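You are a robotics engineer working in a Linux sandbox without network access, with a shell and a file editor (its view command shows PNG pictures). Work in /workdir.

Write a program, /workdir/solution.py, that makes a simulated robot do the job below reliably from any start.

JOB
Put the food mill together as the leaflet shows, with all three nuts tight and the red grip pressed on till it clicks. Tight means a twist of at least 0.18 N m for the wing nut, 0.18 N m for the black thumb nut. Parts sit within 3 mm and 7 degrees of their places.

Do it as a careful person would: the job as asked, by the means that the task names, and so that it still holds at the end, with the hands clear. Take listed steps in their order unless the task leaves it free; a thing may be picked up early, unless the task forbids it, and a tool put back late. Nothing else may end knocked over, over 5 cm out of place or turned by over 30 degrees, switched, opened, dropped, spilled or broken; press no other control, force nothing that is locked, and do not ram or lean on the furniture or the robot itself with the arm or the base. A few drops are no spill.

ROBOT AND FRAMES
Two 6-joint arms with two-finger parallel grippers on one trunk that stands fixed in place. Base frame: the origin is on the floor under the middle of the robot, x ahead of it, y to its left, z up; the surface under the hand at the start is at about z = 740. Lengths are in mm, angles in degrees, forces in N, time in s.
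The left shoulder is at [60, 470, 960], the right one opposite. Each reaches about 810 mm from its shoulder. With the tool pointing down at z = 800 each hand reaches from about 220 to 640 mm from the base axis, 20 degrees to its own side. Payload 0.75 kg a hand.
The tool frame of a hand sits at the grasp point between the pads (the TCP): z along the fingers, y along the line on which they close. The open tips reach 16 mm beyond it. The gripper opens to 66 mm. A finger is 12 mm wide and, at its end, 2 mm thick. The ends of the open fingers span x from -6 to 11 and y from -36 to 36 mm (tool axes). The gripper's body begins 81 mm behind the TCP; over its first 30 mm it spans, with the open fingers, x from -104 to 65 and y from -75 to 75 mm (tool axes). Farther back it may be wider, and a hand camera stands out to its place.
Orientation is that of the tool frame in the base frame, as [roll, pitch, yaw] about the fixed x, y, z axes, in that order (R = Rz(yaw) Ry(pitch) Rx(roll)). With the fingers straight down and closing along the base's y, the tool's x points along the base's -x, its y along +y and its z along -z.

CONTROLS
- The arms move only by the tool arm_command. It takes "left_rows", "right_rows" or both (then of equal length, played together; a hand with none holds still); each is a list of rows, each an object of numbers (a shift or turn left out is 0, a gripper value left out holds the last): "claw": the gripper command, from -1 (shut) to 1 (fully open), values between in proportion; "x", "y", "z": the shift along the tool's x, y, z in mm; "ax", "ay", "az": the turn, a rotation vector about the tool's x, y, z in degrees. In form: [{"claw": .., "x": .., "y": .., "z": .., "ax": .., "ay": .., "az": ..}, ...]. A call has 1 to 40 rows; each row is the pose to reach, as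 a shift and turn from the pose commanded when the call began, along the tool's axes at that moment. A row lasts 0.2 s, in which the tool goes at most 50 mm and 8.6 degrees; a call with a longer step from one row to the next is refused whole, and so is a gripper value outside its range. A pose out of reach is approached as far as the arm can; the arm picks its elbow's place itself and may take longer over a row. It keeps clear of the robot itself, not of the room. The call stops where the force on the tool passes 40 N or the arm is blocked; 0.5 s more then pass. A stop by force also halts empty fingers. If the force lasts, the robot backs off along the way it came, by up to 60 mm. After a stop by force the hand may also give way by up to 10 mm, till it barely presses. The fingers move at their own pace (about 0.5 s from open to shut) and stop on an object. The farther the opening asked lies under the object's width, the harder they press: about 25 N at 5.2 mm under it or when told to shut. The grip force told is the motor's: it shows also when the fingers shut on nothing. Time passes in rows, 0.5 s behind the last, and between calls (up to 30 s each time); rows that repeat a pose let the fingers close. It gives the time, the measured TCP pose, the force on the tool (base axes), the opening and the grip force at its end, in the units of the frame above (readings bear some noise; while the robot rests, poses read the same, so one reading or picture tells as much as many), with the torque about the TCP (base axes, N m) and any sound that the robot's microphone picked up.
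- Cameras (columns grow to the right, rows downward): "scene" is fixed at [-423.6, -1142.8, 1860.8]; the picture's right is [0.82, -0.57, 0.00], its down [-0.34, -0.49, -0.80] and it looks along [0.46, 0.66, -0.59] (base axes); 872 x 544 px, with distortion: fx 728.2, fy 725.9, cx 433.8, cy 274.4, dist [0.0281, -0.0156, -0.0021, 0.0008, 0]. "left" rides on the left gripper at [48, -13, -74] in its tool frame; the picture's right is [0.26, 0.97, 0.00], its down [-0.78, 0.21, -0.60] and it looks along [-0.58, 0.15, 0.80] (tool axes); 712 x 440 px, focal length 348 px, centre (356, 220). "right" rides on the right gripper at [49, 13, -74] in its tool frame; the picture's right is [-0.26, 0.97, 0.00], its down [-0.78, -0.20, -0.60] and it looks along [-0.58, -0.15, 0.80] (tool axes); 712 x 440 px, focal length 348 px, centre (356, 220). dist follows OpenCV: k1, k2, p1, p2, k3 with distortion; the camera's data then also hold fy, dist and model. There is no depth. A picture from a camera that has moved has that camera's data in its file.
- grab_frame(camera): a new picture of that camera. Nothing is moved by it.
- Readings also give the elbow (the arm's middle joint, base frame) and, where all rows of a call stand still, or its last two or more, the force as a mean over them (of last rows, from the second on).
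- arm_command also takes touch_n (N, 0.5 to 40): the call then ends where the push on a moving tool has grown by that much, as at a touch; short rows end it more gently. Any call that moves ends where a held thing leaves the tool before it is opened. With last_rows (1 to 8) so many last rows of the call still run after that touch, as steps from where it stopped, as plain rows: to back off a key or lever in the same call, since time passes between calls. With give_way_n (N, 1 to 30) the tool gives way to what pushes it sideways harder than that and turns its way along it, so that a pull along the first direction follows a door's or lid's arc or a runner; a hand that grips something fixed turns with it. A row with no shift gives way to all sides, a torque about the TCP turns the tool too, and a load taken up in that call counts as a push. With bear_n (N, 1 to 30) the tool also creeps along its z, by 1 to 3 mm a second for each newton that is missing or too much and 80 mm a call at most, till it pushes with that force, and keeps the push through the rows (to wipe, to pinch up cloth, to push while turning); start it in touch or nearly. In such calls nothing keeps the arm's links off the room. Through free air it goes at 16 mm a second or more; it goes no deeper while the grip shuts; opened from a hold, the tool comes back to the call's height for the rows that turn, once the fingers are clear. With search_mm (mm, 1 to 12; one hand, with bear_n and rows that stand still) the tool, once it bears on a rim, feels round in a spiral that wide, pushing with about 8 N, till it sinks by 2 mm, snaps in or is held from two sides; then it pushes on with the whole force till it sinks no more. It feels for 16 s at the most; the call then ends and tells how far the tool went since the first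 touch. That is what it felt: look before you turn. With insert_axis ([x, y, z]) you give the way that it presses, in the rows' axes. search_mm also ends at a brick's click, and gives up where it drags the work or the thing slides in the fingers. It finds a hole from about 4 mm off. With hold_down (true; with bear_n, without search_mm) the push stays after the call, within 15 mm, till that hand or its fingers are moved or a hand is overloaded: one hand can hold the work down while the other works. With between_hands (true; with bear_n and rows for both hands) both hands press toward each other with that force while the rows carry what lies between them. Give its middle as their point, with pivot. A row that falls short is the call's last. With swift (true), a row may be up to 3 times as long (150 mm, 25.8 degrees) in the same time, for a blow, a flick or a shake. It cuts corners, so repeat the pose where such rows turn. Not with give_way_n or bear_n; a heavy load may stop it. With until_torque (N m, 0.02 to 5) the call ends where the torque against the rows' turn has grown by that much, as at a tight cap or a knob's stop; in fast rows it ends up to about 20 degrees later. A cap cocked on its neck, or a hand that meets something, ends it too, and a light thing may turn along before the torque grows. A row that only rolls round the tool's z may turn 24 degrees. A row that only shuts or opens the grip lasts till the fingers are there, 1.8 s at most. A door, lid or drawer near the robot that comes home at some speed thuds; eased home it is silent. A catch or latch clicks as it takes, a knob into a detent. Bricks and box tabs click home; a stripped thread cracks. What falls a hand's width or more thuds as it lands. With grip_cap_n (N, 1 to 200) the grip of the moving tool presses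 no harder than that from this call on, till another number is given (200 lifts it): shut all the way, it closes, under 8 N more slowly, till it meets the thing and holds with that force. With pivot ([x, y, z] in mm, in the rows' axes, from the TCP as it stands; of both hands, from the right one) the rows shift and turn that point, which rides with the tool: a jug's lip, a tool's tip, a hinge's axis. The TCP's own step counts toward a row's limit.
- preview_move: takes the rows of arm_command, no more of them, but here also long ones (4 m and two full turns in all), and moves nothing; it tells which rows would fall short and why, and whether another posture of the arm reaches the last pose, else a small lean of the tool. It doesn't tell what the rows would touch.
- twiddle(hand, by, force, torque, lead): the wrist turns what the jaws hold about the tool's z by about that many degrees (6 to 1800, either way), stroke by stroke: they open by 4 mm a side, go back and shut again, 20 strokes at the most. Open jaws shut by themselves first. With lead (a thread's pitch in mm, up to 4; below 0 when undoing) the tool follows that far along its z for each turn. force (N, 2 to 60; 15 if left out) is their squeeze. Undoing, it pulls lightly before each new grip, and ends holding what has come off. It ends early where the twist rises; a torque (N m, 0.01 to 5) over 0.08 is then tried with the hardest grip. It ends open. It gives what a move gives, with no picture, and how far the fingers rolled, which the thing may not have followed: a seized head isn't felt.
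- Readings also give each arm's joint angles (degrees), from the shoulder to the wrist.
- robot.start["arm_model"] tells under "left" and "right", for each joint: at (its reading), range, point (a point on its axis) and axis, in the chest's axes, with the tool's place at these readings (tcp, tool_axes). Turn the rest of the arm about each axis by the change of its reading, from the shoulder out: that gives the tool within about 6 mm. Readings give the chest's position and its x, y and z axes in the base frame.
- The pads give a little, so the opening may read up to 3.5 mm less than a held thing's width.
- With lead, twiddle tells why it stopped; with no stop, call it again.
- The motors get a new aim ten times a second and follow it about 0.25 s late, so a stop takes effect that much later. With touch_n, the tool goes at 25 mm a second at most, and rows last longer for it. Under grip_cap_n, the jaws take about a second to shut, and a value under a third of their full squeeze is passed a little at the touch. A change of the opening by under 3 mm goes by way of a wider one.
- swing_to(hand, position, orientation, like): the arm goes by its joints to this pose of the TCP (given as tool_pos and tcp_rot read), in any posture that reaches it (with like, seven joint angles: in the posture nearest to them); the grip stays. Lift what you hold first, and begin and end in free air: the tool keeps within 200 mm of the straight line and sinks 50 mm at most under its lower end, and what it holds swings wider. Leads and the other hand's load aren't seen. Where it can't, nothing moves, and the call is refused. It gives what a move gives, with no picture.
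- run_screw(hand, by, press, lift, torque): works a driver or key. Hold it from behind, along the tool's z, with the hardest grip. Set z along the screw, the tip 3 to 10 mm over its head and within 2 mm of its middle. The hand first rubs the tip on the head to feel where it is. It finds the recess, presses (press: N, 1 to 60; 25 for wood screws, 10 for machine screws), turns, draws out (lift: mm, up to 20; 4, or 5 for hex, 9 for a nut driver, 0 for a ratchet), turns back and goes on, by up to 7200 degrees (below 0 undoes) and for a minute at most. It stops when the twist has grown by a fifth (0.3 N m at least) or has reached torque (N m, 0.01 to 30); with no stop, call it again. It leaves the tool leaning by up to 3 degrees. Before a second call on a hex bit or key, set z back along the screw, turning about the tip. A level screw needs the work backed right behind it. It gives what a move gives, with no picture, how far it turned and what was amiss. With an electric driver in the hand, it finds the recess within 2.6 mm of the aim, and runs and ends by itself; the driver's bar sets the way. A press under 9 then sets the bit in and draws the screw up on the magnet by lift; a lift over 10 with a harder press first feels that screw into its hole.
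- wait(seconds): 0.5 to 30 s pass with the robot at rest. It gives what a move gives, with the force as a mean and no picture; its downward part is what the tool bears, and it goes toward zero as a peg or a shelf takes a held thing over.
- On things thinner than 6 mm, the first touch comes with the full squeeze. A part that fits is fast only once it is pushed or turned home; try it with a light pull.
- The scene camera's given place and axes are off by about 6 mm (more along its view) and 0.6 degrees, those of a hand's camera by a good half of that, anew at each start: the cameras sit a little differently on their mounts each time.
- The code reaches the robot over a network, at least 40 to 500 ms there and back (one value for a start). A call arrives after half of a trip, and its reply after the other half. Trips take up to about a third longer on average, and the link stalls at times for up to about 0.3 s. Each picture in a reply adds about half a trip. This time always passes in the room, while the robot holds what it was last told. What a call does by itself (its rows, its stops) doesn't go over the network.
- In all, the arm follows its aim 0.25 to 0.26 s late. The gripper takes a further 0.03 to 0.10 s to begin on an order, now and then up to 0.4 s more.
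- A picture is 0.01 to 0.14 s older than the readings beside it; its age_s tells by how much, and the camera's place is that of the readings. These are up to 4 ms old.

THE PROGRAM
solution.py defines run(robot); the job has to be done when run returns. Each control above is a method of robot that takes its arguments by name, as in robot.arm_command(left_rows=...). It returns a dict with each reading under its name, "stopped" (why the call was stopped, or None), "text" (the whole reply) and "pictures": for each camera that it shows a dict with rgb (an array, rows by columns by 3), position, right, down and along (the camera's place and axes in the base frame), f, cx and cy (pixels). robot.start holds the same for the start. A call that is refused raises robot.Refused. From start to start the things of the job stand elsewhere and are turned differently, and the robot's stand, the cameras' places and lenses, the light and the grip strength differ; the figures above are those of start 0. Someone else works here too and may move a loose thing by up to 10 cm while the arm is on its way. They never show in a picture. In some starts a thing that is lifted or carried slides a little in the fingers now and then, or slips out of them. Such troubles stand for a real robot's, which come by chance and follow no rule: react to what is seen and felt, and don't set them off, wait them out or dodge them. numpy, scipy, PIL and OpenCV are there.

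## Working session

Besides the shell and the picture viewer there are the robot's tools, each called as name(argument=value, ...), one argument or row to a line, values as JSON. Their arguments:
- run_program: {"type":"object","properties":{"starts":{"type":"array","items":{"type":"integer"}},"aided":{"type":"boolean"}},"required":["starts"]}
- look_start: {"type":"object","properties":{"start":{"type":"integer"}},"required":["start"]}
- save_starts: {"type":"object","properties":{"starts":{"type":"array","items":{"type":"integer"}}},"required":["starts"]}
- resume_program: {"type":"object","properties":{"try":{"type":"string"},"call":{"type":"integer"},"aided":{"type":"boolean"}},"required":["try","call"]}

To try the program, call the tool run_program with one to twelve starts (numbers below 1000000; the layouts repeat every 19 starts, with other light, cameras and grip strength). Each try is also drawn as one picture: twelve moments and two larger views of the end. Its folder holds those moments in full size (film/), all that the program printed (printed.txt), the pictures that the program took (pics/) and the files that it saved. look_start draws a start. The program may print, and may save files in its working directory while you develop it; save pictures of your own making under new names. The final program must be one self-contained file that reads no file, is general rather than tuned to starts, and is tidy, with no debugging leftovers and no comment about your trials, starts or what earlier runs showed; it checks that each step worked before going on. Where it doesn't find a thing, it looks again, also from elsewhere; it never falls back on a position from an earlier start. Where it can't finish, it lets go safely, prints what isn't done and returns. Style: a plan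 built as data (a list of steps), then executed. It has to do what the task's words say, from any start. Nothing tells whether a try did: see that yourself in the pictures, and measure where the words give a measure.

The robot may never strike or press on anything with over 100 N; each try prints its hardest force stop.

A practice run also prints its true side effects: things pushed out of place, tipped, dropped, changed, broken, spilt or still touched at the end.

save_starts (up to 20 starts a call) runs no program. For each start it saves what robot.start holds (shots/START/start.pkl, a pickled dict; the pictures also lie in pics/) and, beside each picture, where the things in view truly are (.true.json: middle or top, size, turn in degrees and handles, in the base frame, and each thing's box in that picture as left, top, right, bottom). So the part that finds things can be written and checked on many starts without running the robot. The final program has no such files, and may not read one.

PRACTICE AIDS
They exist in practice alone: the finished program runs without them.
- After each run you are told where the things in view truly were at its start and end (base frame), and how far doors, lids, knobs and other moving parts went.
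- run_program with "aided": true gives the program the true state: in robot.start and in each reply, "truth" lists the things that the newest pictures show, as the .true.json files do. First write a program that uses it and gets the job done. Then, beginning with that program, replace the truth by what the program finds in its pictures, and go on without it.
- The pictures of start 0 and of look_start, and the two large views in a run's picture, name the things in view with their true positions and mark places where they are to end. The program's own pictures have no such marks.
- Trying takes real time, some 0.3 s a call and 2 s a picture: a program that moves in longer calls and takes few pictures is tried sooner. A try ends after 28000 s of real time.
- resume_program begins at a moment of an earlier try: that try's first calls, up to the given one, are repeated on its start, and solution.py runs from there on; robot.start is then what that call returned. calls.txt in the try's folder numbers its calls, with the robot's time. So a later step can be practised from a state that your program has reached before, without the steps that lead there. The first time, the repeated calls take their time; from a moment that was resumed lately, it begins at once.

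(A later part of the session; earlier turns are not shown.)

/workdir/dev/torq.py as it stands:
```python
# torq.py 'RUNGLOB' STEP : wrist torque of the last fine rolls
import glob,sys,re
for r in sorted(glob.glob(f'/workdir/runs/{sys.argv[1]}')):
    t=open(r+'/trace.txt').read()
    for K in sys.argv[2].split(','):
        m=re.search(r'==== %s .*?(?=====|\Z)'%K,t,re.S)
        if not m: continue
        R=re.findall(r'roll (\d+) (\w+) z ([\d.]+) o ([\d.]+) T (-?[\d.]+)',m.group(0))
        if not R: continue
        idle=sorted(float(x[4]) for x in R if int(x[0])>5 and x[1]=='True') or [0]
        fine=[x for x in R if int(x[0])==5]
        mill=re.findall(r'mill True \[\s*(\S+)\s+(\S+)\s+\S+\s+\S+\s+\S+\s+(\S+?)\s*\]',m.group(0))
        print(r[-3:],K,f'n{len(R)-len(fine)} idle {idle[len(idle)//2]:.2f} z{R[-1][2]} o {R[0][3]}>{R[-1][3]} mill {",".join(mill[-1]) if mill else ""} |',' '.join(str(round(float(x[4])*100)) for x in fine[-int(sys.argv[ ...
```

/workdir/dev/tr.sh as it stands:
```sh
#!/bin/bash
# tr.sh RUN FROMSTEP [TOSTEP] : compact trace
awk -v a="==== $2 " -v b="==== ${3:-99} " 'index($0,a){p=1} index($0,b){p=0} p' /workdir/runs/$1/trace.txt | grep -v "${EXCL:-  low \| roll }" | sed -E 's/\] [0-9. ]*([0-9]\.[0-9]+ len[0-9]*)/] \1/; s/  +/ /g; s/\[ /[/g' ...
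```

```bash
cd /workdir; ls; wc -l src/*.py; awk 'length>125' src/*.py | wc -l
```

```text
data
dev
pics
runs
shots
solution.py
src
src_old
start0
   173 src/a_geometry.py
   219 src/b_shapes.py
   248 src/c_vision.py
   230 src/d_arm.py
   214 src/e_survey.py
   133 src/f_parts.py
   321 src/g_bench.py
   286 src/h_plan.py
   545 src/i_job.py
  2369 total
30
```

```bash
cd /workdir; export OMP_NUM_THREADS=1 OPENBLAS_NUM_THREADS=1; python dev/torq.py '043*' 10 | cut -c1-220; python dev/ends.py '043*' | cut -c1-250
```

```text
176 10 n9 idle 0.04 z158.6 o 25.1>24.3 mill -0.6,-0.1,-0.2 | 3 9 15 15 19 16 20 28 23 23 26 29 26 31 35
177 10 n12 idle 0.02 z160.9 o 24.3>24.3 mill -0.2,-1.4,-0.4 | 25 9 1 18 24 8 25 29 26 26 28 30 25 29 36 33
178 10 n10 idle 0.02 z158.4 o 25.0>24.4 mill -1.,-0.1,0. | 7 10 21 10 21 19 19 21 23 18 21 25 25 30 25 29
179 10 n9 idle 0.04 z159.6 o 25.0>24.5 mill -1.6,2.4,-0.5 | 15 18 15 21 17 20 22 24 26 25 24 22 29 29 34 32
180 10 n9 idle 0.03 z159.4 o 25.1>24.3 mill -1.2,-1.3,-0.1 | 15 18 18 20 22 24 21 24 26 26 29 27 24 28 32 29
181 10 n8 idle 0.05 z157.9 o 24.7>24.8 mill -1.5,0.4,-0.5 | 17 17 18 21 23 23 12 21 26 25 27 26 26 22 32 31
182 10 n9 idle 0.03 z158.0 o 24.8>24.3 mill -0.1,0.5,0. | 16 16 18 20 23 21 22 23 26 22 28 25 29 30
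183 10 n9 idle 0.05 z159.2 o 24.8>24.4 mill -0.3,-0.4,-0. | 16 16 18 21 21 17 22 19 21 22 25 29 26 28 31 30
184 10 n9 idle 0.05 z158.5 o 24.4>24.2 mill -1.1,2.1,-0.9 | 15 14 17 20 18 20 24 24 22 30 26 28 26 30 29 30
185 10 n9 idle 0.02 z158.8 o 24.2>24.4 mill -0.6,-0.7,-0.2 | 20 17 23 23 23 23 21 30 23 27 27 20 24 27 30 28
186 10 n9 idle 0.02 z158.7 o 24.8>24.6 mill -0.3,1.1,-1.1 | 13 17 16 19 15 19 20 19 21 16 23 26 23 28 24 28
187 10 n8 idle 0.01 z157.3 o 24.7>24.6 mill -0.5,-1.4,0.1 | 14 16 17 16 15 20 20 17 26 24 21 25 25 26 31 29
176 d 0.6,0.5 p t0 c t3 z889 | d -1.2,0.6 p t0 c t0 z888 th -1.4,2.0 | d -1.3,0.5 p t1 c t1 z888 th -0.4,-0.1 g 67.6,1.2 z871
177 d -0.5,1.6 p t0 c t3 z889 | d -1.4,0.1 p t0 c t0 z888 th -0.8,-1.1 | d -0.2,0.8 p t1 c t1 z888 th 1.7,0.2 g 70.1,-0.7 z871
178 d 0.4,-0.0 p t0 c t3 z889 | d 0.3,-0.2 p t0 c t0 z888 th -0.2,1.2 | d 0.3,-0.2 p t1 c t1 z888 th 1.2,-0.6 g 69.2,-0.4 z871
179 d -0.8,-0.8 p t0 c t3 z889 | d -1.3,0.5 p t1 c t1 z888 th -0.6,-0.2 | d -1.3,0.5 p t1 c t1 z888 th 0.8,1.2 g 68.7,1.4 z871
180 d 1.8,0.2 p t0 c t3 z889 | d 0.4,-0.8 p t0 c t0 z888 th 0.4,-0.8 | d 0.6,0.1 p t0 c t0 z888 th 0.6,0.1 g 69.3,0.2 z872
181 d -0.4,-0.3 p t0 c t3 z889 | d -0.9,1.0 p t0 c t0 z888 th -0.0,0.5 | d 0.3,-0.9 p t0 c t0 z888 th 0.3,-0.9 g 67.9,-0.7 z872
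182 d -0.3,-0.4 p t0 c t3 z889 | d -1.5,0.7 p t0 c t0 z888 th -1.5,0.7 | d -0.8,-0.5 p t1 c t1 z888 th -0.8,-0.5 g 67.2,-0.4 z871
183 d 1.1,-0.3 p t0 c t3 z889 | d 0.2,1.9 p t1 c t1 z888 th 1.8,0.7 | d -1.0,0.3 p t2 c t2 z889 th 1.8,0.7 g 70.8,1.3 z870
184 d -0.7,-0.8 p t0 c t3 z889 | d 0.3,-0.9 p t0 c t0 z888 th -1.1,-1.2 | d -0.4,-1.7 p t1 c t1 z888 th 1.0,-1.5 g 69.4,-1.7 z871
185 d 0.6,0.4 p t0 c t3 z889 | d 0.4,0.0 p t0 c t0 z888 th 0.4,0.0 | d 1.4,0.9 p t0 c t0 z888 th 1.4,-0.5 g 70.0,-0.8 z872
186 d -0.4,1.3 p t0 c t3 z889 | d -0.0,1.0 p t0 c t0 z888 th -0.7,0.2 | d 0.8,-1.1 p t1 c t1 z889 th -0.0,1.0 g 67.2,1.0 z872
187 d 0.8,0.1 p t0 c t3 z889 | d 0.2,1.7 p t0 c t0 z888 th 0.2,1.7 | d 0.2,1.7 p t1 c t1 z888 th 2.2,2.0 g 69.8,2.4 z871
```

```bash
cd /workdir; cat src/i_job.py | head -290
```

```text
# ---------------------------------------------------------------- handling a part

# How a part goes on the mill. seat: its pose in the frame of base, or any that is turned by a multiple of `step`.
# depth: how far it slides on. home: the height over the seat at which it is surely on; up to slack higher it may be.
# thread, torque: how far a nut is screwed on from that seat, and how tightly.
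Fitting = namedtuple("Fitting", "part base seat depth step home slack thread torque clicks",
                     defaults=(15, 1.0, 2.5, 0.0, 0.0, False))
NUT, NUT_OPENING = {"depth": 6, "home": 2.6, "slack": 0.9, "torque": 0.18}, 44.0


def seat_of(bench, fitting):
    return bench.things[fitting.base].pose @ fitting.seat


def back_off(arm, mm=APPROACH):
    arm.glide(arm.drawn_in(arm.tool() @ shift(z=-mm)))


def last_look(bench, part, view):
    """Puts the part's pose right in a view from just over it, and makes sure that it has not been moved.

    The bar's edges do not show whether it has been slid lengthwise, but its hole does.
    """
    others, doubt = bench.scenery(part), spread((1, 1, 0.3), (0.5, 0.5, 1.5))
    for shifts in (grid(6, 1, (-1.5, 0, 1.5)), grid(13, 1, (-3, -1.5, 0, 1.5, 3))):
        starts = [part.pose] + scan([view], part.shape, [part.pose], shifts, 1, 1, others)
        fit = best_fit([align([view], part.shape, start, doubt, 1.5, others) for start in starts])
        hole = align([view], BAR_HOLE, fit.pose, spread(0.5, 0.1), 1, others) if part.kind == "bar" else fit
        if fit.length < 150:
            return part.pose
        if fit.share > 0.38 and hole.share > 0.25:
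            return fit.pose
    part.pose, part.last_seen = None, part.middle
    raise Trouble(f"the {part.name} has moved")


def shut_on(bench, part, way):
    """Brings the open hand round a part and shuts it."""
    arm, part.pose = way.arm, way.start
    bench.go(arm, part.pose @ way.grasp @ shift(z=-APPROACH), way.opening)
    part.pose = last_look(bench, part, arm.look())
    tool = shift(z=0.5) @ part.pose @ way.grasp
    arm.glide(tool, 6)
    arm.settle(16 * Z, apply(tool, 16 * Z), 1.2, 1.2)
    arm.relax()
    arm.set_fingers(0)
    if not -4.5 < arm.opening - way.hold.width < 2:
        arm.set_fingers(way.opening)
        raise Trouble(f"the fingers did not shut on the {part.name} as they should")
    held = shift(z=way.hold.height)
    planned = inverse(way.grasp) @ held
    off = difference(inverse(arm.tool()) @ part.pose @ held, planned)
    arm.grip = arm.taken = nudged(planned, off * (1, 0, 1, 0, 1, 0)) @ inverse(held)
    arm.load, arm.hold, arm.origin, part.pose = part, way.hold, part.pose, None


def take(bench, part, way):
    shut_on(bench, part, way)
    way.arm.glide(way.arm.drawn_in(shift(z=LIFT) @ way.arm.tool()), 6)
    bench.check_grip(way.arm)


def let_go(arm, opening):
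    arm.relax()
    arm.load.pose, arm.load = arm.tool() @ arm.grip, None
    arm.set_fingers(opening)
    back_off(arm)


def set_down(bench, arm, target, opening):
    bench.go(arm, shift(z=20) @ target @ inverse(arm.grip))
    bench.check_grip(arm)
    tool = target @ inverse(arm.grip)
    if clearance(hand(tool, opening), bench.obstacles(), 0) < -3:
        tool = target @ inverse(arm.taken)
    arm.glide(shift(z=-1) @ tool, 5)
    let_go(arm, opening)


def relay(bench, part, way):
    if way is None:
        raise Trouble(f"no hand can take the {part.name} as it lies")
    take(bench, part, way)
    set_down(bench, way.arm, way.target, way.release)


def lay_aside(bench, arm):
    """Sets the load down on a free spot, in the best way that the grip allows, or else where it came from."""
    planner = Planner(bench, arm.load)
    for drop, (_, rest, _) in product((0, 5), ways_to_rest(arm.load)):
        poses, costs = planner.resting_places(rest)
        tools = shift(z=drop + 3) @ poses @ inverse(arm.grip)
        costs = costs + planner.costs(arm, tools) + np.linalg.norm(tools[:, :3, 3] - arm.tool()[:3, 3], axis=1) / 200
        choice = planner.roomiest(tools, costs + bench.whim(len(costs)), arm.hold.width)
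        if choice:
            return set_down(bench, arm, shift(z=drop) @ poses[choice.index], choice.opening)
    set_down(bench, arm, arm.origin, arm.hold.width + 8)


def recover(bench, trouble):
    """Brings both hands clear and empty after something has gone wrong.

    Where it goes wrong again and again, the hopper is slid elsewhere: that bares the table under it and changes the arms' postures.
    """
    for arm in bench.arms:
        if arm.load and (isinstance(trouble, Slipped) or arm.opening < arm.hold.width - 5):
            arm.load.last_seen, arm.load = arm.tool()[:3, 3], None
        if arm.load:
            arm.glide(arm.drawn_in(shift(z=20) @ arm.tool()), 6)
            lay_aside(bench, arm)
        elif clearance(arm.bulk(arm.tool()), bench.obstacles(), 12) < 12:
            arm.set_fingers(min(arm.opening + 16, FULL_OPENING) if arm.read("grip_force") > 5 and arm.opening > 1.5 else None)
            back_off(arm)
    if bench.failures in (2, 4, 6) and bench.top is not None:
        stand_hopper(bench, elsewhere=True)


def lower(arm, seat, fitting):
    """Lowers the load on to its seat; whether it got there.

    Where it catches it is slid round in a spiral, then dabbed down along a wider one. As the soft arm
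    is pushed down on something it drifts outward, which is allowed for.
    """
    def place():
        return (inverse(seat) @ arm.tool() @ arm.grip)[:3, 3]

    def move(offset, z, push=0.0):
        tool = frame(-push * (Z + 0.4 * outward)) @ seat @ centre @ offset @ shift(z=z) @ inverse(arm.grip)
        if allowed(arm.joints_for(tool)):
            arm.glide(tool, 4)
        return place()[2]

    outward = unit((seat[:3, 3] - shoulder(arm.side)) * (1, 1, 0))
    twist = 30 / arm.load.shape.radius if fitting.step > 15 else 0
    centre, spacing, spin = np.eye(4), 0.85, np.eye(4)
    aim = height = fitting.depth + 4
    while aim > fitting.home - 3:
        aim = max(aim - (9 if height < aim + 1.5 else 3), fitting.home - 3.5)
        height = caught = move(spin, aim)
        if caught > max(aim + 3, fitting.home):
            dabs = 24 if caught > fitting.home + fitting.slack and not fitting.clicks else 0
            for number, k in enumerate([*range(1, 13), *range(1, dabs + 1)]):
                spin = turn(Z, twist * min(k, 12) * np.sin(1.3 * k))
                offset = frame(apply(turn(Z, 137 * k), spacing * k ** 0.5 * X)) @ spin
                if number >= 12:
                    move(offset, caught + 1.5)
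                aim = height = move(offset, caught, push=4)
                if height < max(caught - 2, fitting.home):
                    centre, spacing = shift(*place()[:2]), 0.6
                    break
            else:
                break
    return height < fitting.home + fitting.slack


def press(bench, arm, opening):
    """Presses the load on, a little harder each time, till it clicks, and then eases it back.

    In between it is let go, to settle on its pin.
    """
    start = arm.tool()
    for steps in (10, 9, 12):
        for _ in range(steps):
            if not bench.link.clicked:
                arm.play([backward(arm.side, shift(z=-1.3) @ forward(arm.side, arm.aim)[0])])
        if bench.link.clicked:
            return arm.glide(frame((*start[:2, 3], arm.tool()[2, 3] + 4.5), start[:3, :3]), 2)
        arm.relax()
        arm.set_fingers(opening)
        arm.set_fingers(0)


def insert(bench, way, fitting):
    """Carries the load over its seat and lowers it home. Where it does not go on, it is lifted and aimed anew.

    The crank swings along with a grip that is slid on its pin, so the grip is aimed a little to either side in turn.
    """
    arm, base, depth = way.arm, bench.things[fitting.base], fitting.depth
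    seats, bench.link.clicked = fitting.seat @ spins(fitting.step if fitting.step > 15 else 1), False

    def tool(height, aside=0.0):
        tools = base.pose @ shift(y=aside, z=height) @ seats @ inverse(arm.grip)
        return tools[np.linalg.norm((tools - way.target @ way.grasp)[:, :3, :3], axis=(1, 2)).argmin()]

    def look_from(pose):
        bench.go(arm, pose)
        view = bench.check_grip(arm)
        bench.follow_mill(view)
        if base is not bench.hopper:
            bench.refit_on_mill([view], base, turns=30 * (base.kind == "crank"))

    def is_on():
        view = bench.check_grip(arm)
        if fitting.clicks:
            bench.refit_on_mill([view], base, turns=30)
        sits = inverse(seat_of(bench, fitting)) @ arm.tool() @ arm.grip
        return np.hypot(*sits[:2, 3]) < 7 and sits[2, 3] < fitting.home + fitting.slack + 1.5 and tilt(sits) < 15

    look_from(arm.drawn_in(tool(max(depth + 35, TABLE_Z + RIM_Z + 25 - way.target[2, 3]))))
    for aside in (0, 1.7, -1.7, 0, 3.4, -3.4) if fitting.clicks else (0, 0):
        look_from(tool(depth + HOVER))
        if not allowed(arm.joints_for(tool(0))) or clearance(hand(tool(0), arm.opening), bench.obstacles(), 0) < -1.5:
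            raise Trouble(f"the {arm.load.name} has slid too far in the fingers")
        aimed, above = tool(0, aside) @ arm.grip, tool(depth + HOVER, aside)
        arm.glide(tool(depth + 4, aside), 4)
        arm.settle(arm.grip[:3, 3], apply(aimed, (depth + 4) * Z))
        if lower(arm, aimed, fitting) and is_on():
            if fitting.clicks:
                press(bench, arm, way.release)
            return let_go(arm, way.release)
        arm.glide(above, 6)
    raise Trouble(f"the {arm.load.name} did not go on to its seat")


def look_at_seat(bench, part, fitting):
    """Views of the part's seat, in which the mill and what may have turned on it are found anew."""
    views = bench.look_at_mill(apply(seat_of(bench, fitting), part.shape.middle[2] * Z), max(part.shape.radius, 70))
    for turning in [thing for thing in bench.mill() if thing.kind in ("paddle", "crank")][-1:]:
        bench.refit_on_mill(views, turning, turns=180 if turning.kind == "crank" or bench.failures > 1 else 20)
    return views


def inspect(bench, part, fitting):
    """Looks how the part sits, in the frame of its seat; None if it is not there, not even cocked."""
    views = look_at_seat(bench, part, fitting)
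    seat, others, doubt = seat_of(bench, fitting), bench.scenery(part), spread((1.5, 1.5, 3), (3, 3, 5))
    start = seat if part.pose is None else seat @ turn(Z, heading((inverse(seat) @ part.pose)[:3, 0]))
    period = max(KINDS[part.kind].period, 1)
    poses = [start @ turn(Z, yaw) for yaw in range(0, period, 3)]
    found = scan(views, part.shape, poses, grid(3, 1.5, np.arange(-1.5 - fitting.thread, 15, 1.5)), 1.5, 3, others)
    fit = best_fit([align(views, part.shape, pose, doubt, 1.5, others) for pose in [start] + found], lead=0.03)
    if fit.share < 0.36:
        poses = [seat @ shift(z=fitting.depth) @ spin @ turn(X, slant) @ inverse(spin) @ turn(Z, yaw)
                 for spin, slant, yaw in product(spins(30), (15, 30, 45, 60), range(0, period, 20))]
        found = scan(views, part.shape, poses, grid(8, 2, range(-6, 7, 2)), 2, 6, others)
        fit = best_fit([fit] + [align(views, part.shape, pose, spread(3, 8), 2, others) for pose in found], lead=0.12)
    if fit.share < 0.3:
        part.pose, part.last_seen, part.fitted = None, seat[:3, 3], False
        return None
    part.pose = fit.pose
    return inverse(seat) @ fit.pose


# ---------------------------------------------------------------- the steps

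def look_round(bench):
    """Calibrates the arms on the boards and the hopper, and finds everything."""
    boards, high = [bench.things[f"{arm.name} board"] for arm in bench.arms], []
    for thing in bench.things.values():
        thing.pose = None
    for arm, board in zip(bench.arms, boards):
        arm.errors[:] = 0
        views = bench.survey(arm, HIGH_VIEWS)
        fit_mount(arm, views)
        high += views
    for arm, board in zip(bench.arms, boards):
        board.pose = guess_board([view for view in high if view.arm is arm][:4], arm.side)
    calibrate(bench.arms, high, boards, (50, 50, 40, 30, 20, 14, 10, 6), by_colour=True)
    if min(calibrate(bench.arms, high, boards, (5, 4, 3, 2, 1.5))) < FOUND:
        raise Trouble("the boards were not made out")
    bench.hopper.pose = find_hopper(showing(high, np.array([480, 50, TABLE_Z + RIM_Z]), 8), (480, 50), 240).pose
    bench.things["leaflet"].pose = find_leaflet(high, scenery([bench.hopper])).pose
    views = high + [view for arm in bench.arms[::-1] for view in bench.survey(arm, LOW_VIEWS)]
    calibrate(bench.arms, views, boards + [bench.hopper], (5, 3, 2))
    bench.refit_mill(showing(views, bench.hopper.pose[:3, 3] + RIM_Z * Z, 6))
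    if min(calibrate(bench.arms, views, boards + [bench.hopper], (3, 2, 1.5, 1.2, 1.2))) < FOUND:
        raise Trouble("the hopper was not made out")
    bench.find_loose(views)
    pegs = [board.pose @ turn(Z, yaw) @ PEG_PLACE for board in boards for yaw in (0, 180)]
    peg = best_fit([align(showing(views, pose[:3, 3], 5), SHAPES["peg"], pose, spread(0.3, 0.1), 0.5, scenery(bench.loose())) for pose in pegs])
    bench.things["peg"].pose = peg.pose if peg.share > 0.3 else None


def slide_hopper(bench, path):
    """Takes the hopper by its rim and slides it along the path."""
    arm, grasp = plan_drag(bench, path)
    bench.go(arm, path[0] @ grasp @ shift(z=-50), 40)
    bench.follow_mill(arm.look())
    arm.glide(bench.hopper.pose @ grasp, 8)
    arm.set_fingers(0)
    if not 0.8 < arm.opening < 8:
        raise Trouble("the fingers missed the hopper's rim")
    goal = path[-1]
    for _ in range(3):
        try:
            arm.follow([arm.joints_for(pose @ grasp) for pose in path], 6)
        finally:
            bench.move_mill(stood(arm.tool() @ inverse(grasp)))
        bench.track_swing(arm.look(), apply(arm.tool(), 8 * Z))
        path = between(path[-1], stood(goal @ inverse(bench.hopper.pose) @ path[-1]), 5, 2)
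```

```bash
cd /workdir; cat src/i_job.py | tail -n +291
```

```text
        if (np.linalg.norm(difference(goal, bench.hopper.pose) / spread(5, 4)) < 1
                or not allowed(arm.joints_for(path[-1] @ grasp))):
            break
    arm.relax()
    arm.set_fingers(40)
    back_off(arm, 50)
    bench.look_at_mill(bench.hopper.pose[:3, 3] + RIM_Z * Z, 160)


def stand_hopper(bench, elsewhere=False):
    """Slides the hopper to where the hands can turn its nuts. Parts in its way, or too close to it, are laid elsewhere."""
    arrivals, shunned = 0, [bench.hopper.pose] * elsewhere
    for _ in range(12):
        for part in bench.loose():
            if part.pose is None and part.last_seen is not None and not elsewhere:
                bench.search(part)
        path, goal, in_the_way = plan_hopper(bench, 1.5 * arrivals, shunned)
        in_the_way += [part for part in bench.loose() if part.pose is not None and np.linalg.norm(part.middle - goal[:3, 3]) < 260
                       and not Planner(bench, part, goal).can_take()]
        if in_the_way:
            part = in_the_way[0]
            bench.locate(part)
            swept = grown(footprint([(bench.hopper.shape, pose) for pose in [*path, goal]]), 12)
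            way = Planner(bench, part).relay(keep_off=swept)
            if way is None:
                slide_hopper(bench, plan_parking(bench, part))
                bench.locate(part)
                way = Planner(bench, part).relay(keep_off=swept)
            relay(bench, part, way)
        elif len(path) > 1:
            slide_hopper(bench, path)
            arrivals += np.allclose(path[-1], goal)
        else:
            return
    raise Trouble("the hopper did not come to its place")


def choose_way(bench, part, fitting):
    """The way to bring the part to its seat; it is set down in between, or the mill is moved, as often as that needs."""
    relayed = False
    for _ in range(6):
        bench.locate(part)
        planner, seats = Planner(bench, part), seat_of(bench, fitting) @ spins(fitting.step)
        way = planner.carry(part.pose, seats, lift=fitting.depth + HOVER)
        hopeful = not relayed or tilt(part.pose) > 6
        detour = planner.relay(seats, fitting.depth + HOVER) if hopeful and (way is None or way.cost > 7) else None
        relayed = detour is not None
        if way and not (detour and detour.cost + 2 < way.cost):
            return way
        if detour:
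            relay(bench, part, detour)
        else:
            stand_hopper(bench, elsewhere=True)
    raise Trouble(f"the {part.name} could not be brought into a good grip")


def sits_well(bench, part, fitting):
    """Looks whether the part is in its place."""
    sits = inspect(bench, part, fitting)
    off, high = (7, 7) if fitting.clicks else (2.5, 3.5) if fitting.thread else (2.5, 2.5)
    part.fitted = bool(sits is not None and np.hypot(*sits[:2, 3]) < off and sits[2, 3] < high
                       and (apply(sits, part.shape.corners) - part.shape.corners)[:, 2].max() < high + 2.5
                       and (fitting.step <= 15 or abs(wrapped(heading(sits[:3, 0]), fitting.step)) < 7)
                       and (bench.link.clicked or not fitting.clicks))
    if part.fitted:
        part.pose = flush(part.pose, seat_of(bench, fitting) @ shift(z=np.clip(sits[2, 3], -fitting.thread, 0)))
    return part.fitted


def put_on(bench, fitting):
    """Fits a part on to the mill. After a mishap there it may be in its place already."""
    part = bench.things[fitting.part]
    place = part.middle if part.pose is not None else part.last_seen
    if bench.failures and place is not None and np.linalg.norm((place - seat_of(bench, fitting)[:3, 3])[:2]) < 45:
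        if sits_well(bench, part, fitting):
            return
    elif bench.failures:
        look_at_seat(bench, part, fitting)
    way = choose_way(bench, part, fitting)
    if fitting.clicks and np.linalg.norm(difference(part.pose, seat_of(bench, fitting))[:3]) < 9:
        shut_on(bench, part, way)
        press(bench, way.arm, way.opening)
        let_go(way.arm, way.opening)
    else:
        take(bench, part, way)
        insert(bench, way, fitting)
    if not sits_well(bench, part, fitting):
        unheard = fitting.clicks and not bench.link.clicked
        raise Trouble(f"the {part.name} " + ("was not heard to click" if unheard else "does not sit in its place"))


def pair_nuts(bench, *fittings):
    """Settles which of two like nuts goes on which stud."""
    def cost(nut, fitting):
        seat = seat_of(bench, fitting)
        way = Planner(bench, nut).carry(nut.pose, seat @ spins(15))
        return way.cost if way else 9 + (1 + tilt(nut.pose) / 30) * reach_cost(bench.nearest(nut.middle), seat[None, :3, 3])[0]

    first, second = (bench.things[fitting.part] for fitting in fittings)
    for nut in (first, second):
        if nut.pose is None:
            bench.search(nut)
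    if sum(map(cost, (second, first), fittings)) < sum(map(cost, (first, second), fittings)):
        first.pose, second.pose = second.pose, first.pose


def screw_down(arm, nut, level, torque, margin):
    """Turns a nut stroke by stroke, with the tool at that level, till it resists with well over the torque.

    The last of it goes in small steps, and the twist is the median of three readings, which scatter.
    Where the fingers slip on the nut before that, the torque has to be passed by the margin.
    """
    period, width = KINDS[nut.kind].period, KINDS[nut.kind].holds[0].width
    stroke, idle, readings = period or 280, [0.04], []

    def left_to_turn():
        return stroke / 2 + arm.side * np.degrees(arm.joints()[5])

    arm.set_fingers(0)
    for _ in range(int(11 * 360 / stroke)):
        if not -4.5 < arm.opening - width < 3:
            raise Trouble(f"the fingers did not shut on the {nut.name} as they should")
        while left_to_turn() > 6:
            if readings:
                arm.roll(5, rests=2)
                readings.append(arm.read("wrist_torque")[2] - np.median(idle))
                twists = np.median([readings[:-2], readings[1:-1], readings[2:]], axis=0)
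                stalled = arm.opening < width - 2.5 or twists.argmax() < len(twists) - 10
                if twists.max() > torque + (margin if stalled else 0.07):
                    return
                if stalled and twists.max() > 0.13:
                    raise Trouble(f"the fingers slip on the {nut.name}")
                readings = [] if stalled else readings
            elif arm.roll(left_to_turn(), 0.8, until_torque=0.08):
                idle.append(arm.read("wrist_torque")[2])
                break
            else:
                readings = [0.0, 0.0]
        arm.roll(-stroke, np.clip(0.7 * (arm.tool()[2, 3] - level), -1.5, 1.5) - 0.8 * (not readings), NUT_OPENING)
    raise Trouble(f"the {nut.name} does not get tight")


def tighten(bench, nut, fitting):
    """Screws down a nut that sits on its thread. The other hand holds back a crank that would turn along."""
    period, on_crank = KINDS[nut.kind].period, fitting.base == "crank"

    def end_seat():
        return seat_of(bench, fitting) @ shift(z=-fitting.thread)

    def tool():
        tools = frame((*nut.pose[:2, 3], end_seat()[2, 3] + 19.5)) @ turn(Z, heading(nut.pose[:3, 0])) @ spins(period or 10) @ DOWN
        wrists = -arm.side * np.degrees(backward(arm.side, tools)[:, 5] - arm.errors[5])
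        return tools[abs(wrapped(wrists + (75 if period else 140))).argmin()]

    for elsewhere in (False, True, True):
        if elsewhere:
            stand_hopper(bench, elsewhere)
        strains = [upright_strain(arm, [nut.pose[:3, 3] + 40 * Z])[0] for arm in bench.arms]
        arm, other = (bench.arms[k] for k in np.argsort(strains))
        post = plan_post(bench, other, tool()) if on_crank else None
        if np.isfinite(min(strains)) and not (on_crank and post is None):
            break
    else:
        raise Trouble(f"the hands can't get at the {nut.name}")
    if on_crank:
        bench.go(other, shift(z=40) @ post, 0)
        other.glide(post, 6)
        other.settle(16 * Z, apply(post, 16 * Z), 1.5)
        other.relax()
    else:
        bench.park(other)
    bench.travel(arm, arm.drawn_in(tool() @ shift(z=-APPROACH)), NUT_OPENING)
    view = arm.look()
    view.cover(other.bulk(other.tool()))
    bench.follow_mill(view)
    bench.refit_on_mill([view], nut)
    arm.glide(tool(), 6)
    arm.settle(16 * Z, apply(tool(), 16 * Z), 0.7, 1)
    arm.relax()
    screw_down(arm, nut, tool()[2, 3], fitting.torque, max(0.04 - 0.01 * bench.failures, 0.01))
    arm.set_fingers(NUT_OPENING)
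    arm.glide(arm.drawn_in(shift(z=APPROACH) @ arm.tool()))
    if on_crank:
        bench.park(arm)
        other.glide(shift(z=40) @ other.tool())
    sits = inspect(bench, nut, fitting)
    if sits is None or sits[2, 3] > 3 - fitting.thread:
        raise Trouble(f"the {nut.name} is not down on its seat")
    nut.pose = flush(nut.pose, end_seat())


def screw_on(bench, fitting):
    nut = bench.things[fitting.part]
    if not (nut.fitted and sits_well(bench, nut, fitting)):
        put_on(bench, fitting)
    tighten(bench, nut, fitting)


def stand_clear(bench):
    for arm in sorted(bench.arms, key=lambda arm: -arm.tool()[2, 3]):
        bench.park(arm)


# ---------------------------------------------------------------- the plan

Step = namedtuple("Step", "title action fittings")
ATTEMPTS = 8
WING_NUTS = [Fitting(f"{which} wing nut", "hopper", shift(y=y, z=126), thread=6, **NUT)
             for which, y in (("first", -STUD_Y), ("second", STUD_Y))]

PLAN = [
    Step("find the parts", look_round, []),
    Step("stand the hopper within reach", stand_hopper, []),
    Step("lay the disc in the hopper", put_on, [Fitting("disc", "hopper", shift(z=LEDGE_Z), depth=8)]),
    Step("set the paddle on the disc", put_on, [Fitting("paddle", "disc", shift(z=3.2), depth=16)]),
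    Step("slip the sleeve on the shaft", put_on, [Fitting("sleeve", "paddle", shift(z=22.3), depth=80)]),
    Step("lay the bar over shaft and studs", put_on, [Fitting("bar", "hopper", shift(z=RIM_Z) @ turn(Z, 90), depth=37, step=180)]),
    Step("choose a stud for each wing nut", pair_nuts, WING_NUTS),
    Step("screw on the first wing nut", screw_on, WING_NUTS[:1]),
    Step("screw on the second wing nut", screw_on, WING_NUTS[1:]),
    Step("set the crank on the square", put_on, [Fitting("crank", "paddle", shift(z=77), depth=25, step=90)]),
    Step("screw on the thumb nut", screw_on, [Fitting("thumb nut", "crank", shift(z=19.2), thread=5, **NUT)]),
    Step("press the grip on", put_on, [Fitting("grip", "crank", shift(x=CRANK_ARM, z=8.3), depth=16, home=6, clicks=True)]),
    Step("take the hands away", stand_clear, []),
]


def carry_out(bench, step):
    """Tries a step till it has worked; whether it has. Anything unforeseen counts as a failed attempt."""
    bench.shunned = []
    for bench.failures in range(ATTEMPTS):
        try:
            step.action(bench, *step.fittings)
            return True
        except Exception as trouble:
            print(f"{step.title}: {trouble}")
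            bench.shunned += [arm.tool() for arm in bench.arms]
            for _ in range(3):
                try:
                    recover(bench, trouble)
                    break
                except Exception as further:
                    print(f"while getting clear: {further}")
                    trouble = further
    return False


def run(robot):
    bench = Bench(robot)
    for number, step in enumerate(PLAN):
        if not carry_out(bench, step):
            carry_out(bench, PLAN[-1])
            print("Not done: " + "; ".join(step.title for step in PLAN[number:-1]))
            return
    print("The food mill is put together.")
```

```bash
cd /workdir; for s in 182; do bash dev/tr.sh 043_start$s 9 9 | cut -c1-200 | head -90; done; cat runs/043_start182/printed.txt | head
```

```text
set the crank on the square: the crank did not go on to its seat
DONE 894 calls 2027 s, cpu 161
```

```bash
cd /workdir; cat dev/build.py; cat dev/tr.sh; awk 'length>125 {print FILENAME": "FNR": "length}' src/*.py
```

```text
# build.py [final] | [last=N] [resume=RUN:STEP] [attempts=N]
import glob,sys,pickle
A=dict((a.split('=')+[''])[:2] for a in sys.argv[1:])
s=''.join(open(f).read() for f in sorted(glob.glob('/workdir/src/*.py')))
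if 'final' not in A:
    t=open('/workdir/dev/trace.py').read()
    if 'last' in A: t=t.replace('LAST = 99','LAST = '+A['last'])
    if 'attempts' in A: t+='ATTEMPTS = '+A['attempts']+'\n'
    if 'drops' in A: t+='DROPS = '+A['drops']+'\n'
    if 'resume' in A:
        r,k=A['resume'].split(':'); t=t.replace('RESUME = None',f'RESUME = ({r!r}, {k})')
        print('call',pickle.load(open(f'/workdir/runs/{r}/state{k}.pkl','rb'))['n'])
    s+=t
compile(s,'solution.py','exec'); open('/workdir/solution.py','w').write(s)
#!/bin/bash
# tr.sh RUN FROMSTEP [TOSTEP] : compact trace
awk -v a="==== $2 " -v b="==== ${3:-99} " 'index($0,a){p=1} index($0,b){p=0} p' /workdir/runs/$1/trace.txt | grep -v "${EXCL:-  low \| roll }" | sed -E 's/\] [0-9. ]*([0-9]\.[0-9]+ len[0-9]*)/] \1/; s/  +/ /g; s/\[ /[/g' | cut -c1-${W:-175}
src/b_shapes.py: 133: 127
src/b_shapes.py: 142: 128
src/b_shapes.py: 148: 126
src/b_shapes.py: 158: 130
src/b_shapes.py: 175: 129
src/b_shapes.py: 184: 132
src/b_shapes.py: 193: 129
src/c_vision.py: 154: 126
src/c_vision.py: 206: 126
src/d_arm.py: 130: 133
src/d_arm.py: 160: 127
src/e_survey.py: 132: 130
src/e_survey.py: 139: 136
src/e_survey.py: 178: 134
src/f_parts.py: 109: 127
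src/g_bench.py: 23: 128
src/g_bench.py: 125: 131
src/g_bench.py: 126: 128
src/g_bench.py: 201: 131
src/g_bench.py: 238: 130
src/h_plan.py: 80: 130
src/h_plan.py: 126: 128
src/h_plan.py: 230: 129
src/i_job.py: 103: 132
src/i_job.py: 112: 126
src/i_job.py: 270: 144
src/i_job.py: 308: 130
src/i_job.py: 387: 127
src/i_job.py: 441: 131
src/i_job.py: 507: 131
```

```bash
cd /workdir; bash dev/tr.sh 043_start182 9 10 | cut -c1-170 | head -120
```

```text
[431 1039s] ==== 9 set the crank on the square (cpu 111)
[437 1056s] locate crank [606.3 -219.7 748.6] t0 [-2.2 0.1 0.6 -0.4 2.4 -0.6] 0.81 len1386 | true-off [2.2 4.4 -0.2] tilt 0 z [749.0, 773.0]
[437 1056s] take crank right cost 2.6 hold 7 tilt 35->35 open 36/36 to [399.5 96.5 865.7] t0
[446 1072s] settle [1.3 -1.2 0.3]
[450 1077s] grip o19.2 [-3.6 -0.6 3.9 -0.8 -0.7 -1.6] best 0.60 first 0.15 len576
[453 1084s] grip o19.3 [0. 0.3 5.8 0.3 22.6 0.4] best 0.64 first 0.37 len503
[453 1084s] track True [-1.7 -1.8 0.2 -0.1 0.2 -0.1] z1.7 best 0.62 first 0.62 len1704
[453 1084s] on mill paddle [-0.3 -0.7 -0. 0. -0. 0.6] best 0.36 len457
[456 1090s] grip o19.3 [-2.8 -0.1 5.9 0.1 0.4 -0.1] best 0.67 first 0.52 len233
[456 1090s] track True [1.3 -0.1 0.8 -0.4 0. 0. ] z2.5 best 0.66 first 0.63 len1474
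[456 1090s] on mill paddle [0.1 0.3 -0. -0. -0. -0.8] best 0.37 len458
[460 1097s] settle [0.4 -0.3 -0. ]
[569 1315s] lower -> False 14.0 F [0.5 -0.5 3.1]
[574 1321s] grip o19.3 [1.4 0.1 -3.7 0.1 -0.2 0.2] best 0.69 first 0.55 len225
[574 1321s] track True [-0.4 0. 0.2 -0.1 0. 0. ] z2.7 best 0.66 first 0.65 len1462
[574 1321s] on mill paddle [-0.1 0.4 -0. -0. -0. -1.3] best 0.37 len437
[579 1329s] settle [-0.4 0.5 -0.7]
[692 1556s] lower -> False 17.1 F [1. 2.1 4.5]
[693 1559s] TROUBLE Trouble('the crank did not go on to its seat') <insert:2036 <put_on:2200 <carry_out:2347
[697 1567s] grip o19.2 [3. -0.2 -5.1 -0.3 -0.3 -0.1] best 0.68 first 0.55 len226
[698 1570s] let go crank [450.4 -184.8 750.3] t0
[708 1592s] mill True [-0. 3.7 -1.8 0.7 -0.1 0.2] 0.67 len4302
[708 1592s] on mill paddle [0. 0.3 0. -0. 0. -0. ] best 0.60 len1256
[714 1610s] locate crank [449.8 -189.8 749.3] t0 [-0.7 -5.2 -0.9 -0. -0. -1.2] 0.75 len1563 | true-off [1.6 1.6 0.5] tilt 0 z [749.0, 773.0]
[714 1610s] take crank right cost 2.9 hold 7 tilt 35->35 open 36/36 to [398.3 96.8 865.2] t0
[723 1624s] settle [1.8 -0.6 0.7]
[727 1629s] grip o19.3 [-2.3 -0.2 0.4 -0.5 0.5 -0.7] best 0.61 first 0.32 len565
[730 1636s] grip o19.3 [-0.1 0. 0.2 -0.3 0.1 0.3] best 0.56 first 0.33 len567
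[730 1636s] track True [-0.9 -1.1 1.1 -0.2 0.1 -0.2] z2.1 best 0.62 first 0.61 len1705
[730 1636s] on mill paddle [0. -0.2 -0. 0. -0. 0.4] best 0.36 len452
[731 1639s] force right [13.0, 18.1, -0.7]
[733 1640s] grip o19.3 [0.2 -0. -0.2 0.2 -0.1 -0.1] best 0.59 first 0.28 len570
[733 1640s] track True [1.5 -0.4 0.9 -0.1 -0.1 0.1] z3.0 best 0.65 first 0.65 len1713
[733 1640s] on mill paddle [-0.5 -0.3 0. -0. 0. -0.3] best 0.47 len533
[740 1650s] settle [0.5 0.8 1.3]
[744 1657s] lower -> True -1.4 F [-2. -2.1 4.2]
[745 1657s] grip o19.3 [0. 0.1 -0.4 0.3 0. 0. ] best 0.48 first 0.22 len451
[745 1657s] let go crank [398.6 95.7 866.1] t0
[754 1679s] mill True [-0.6 1.9 -2. 0.1 -0.1 -0. ] 0.66 len3791
[754 1679s] on mill paddle [0.7 0.2 -0. -0. 0. -0.7] best 0.61 len868
[754 1679s] inspect crank [0.3 0.2 0.2 2. 3.2 -89.3] 0.34 len1164 | true-off [-0.7 4.6 1.8] tilt 3 z [860.0, 889.0]
```

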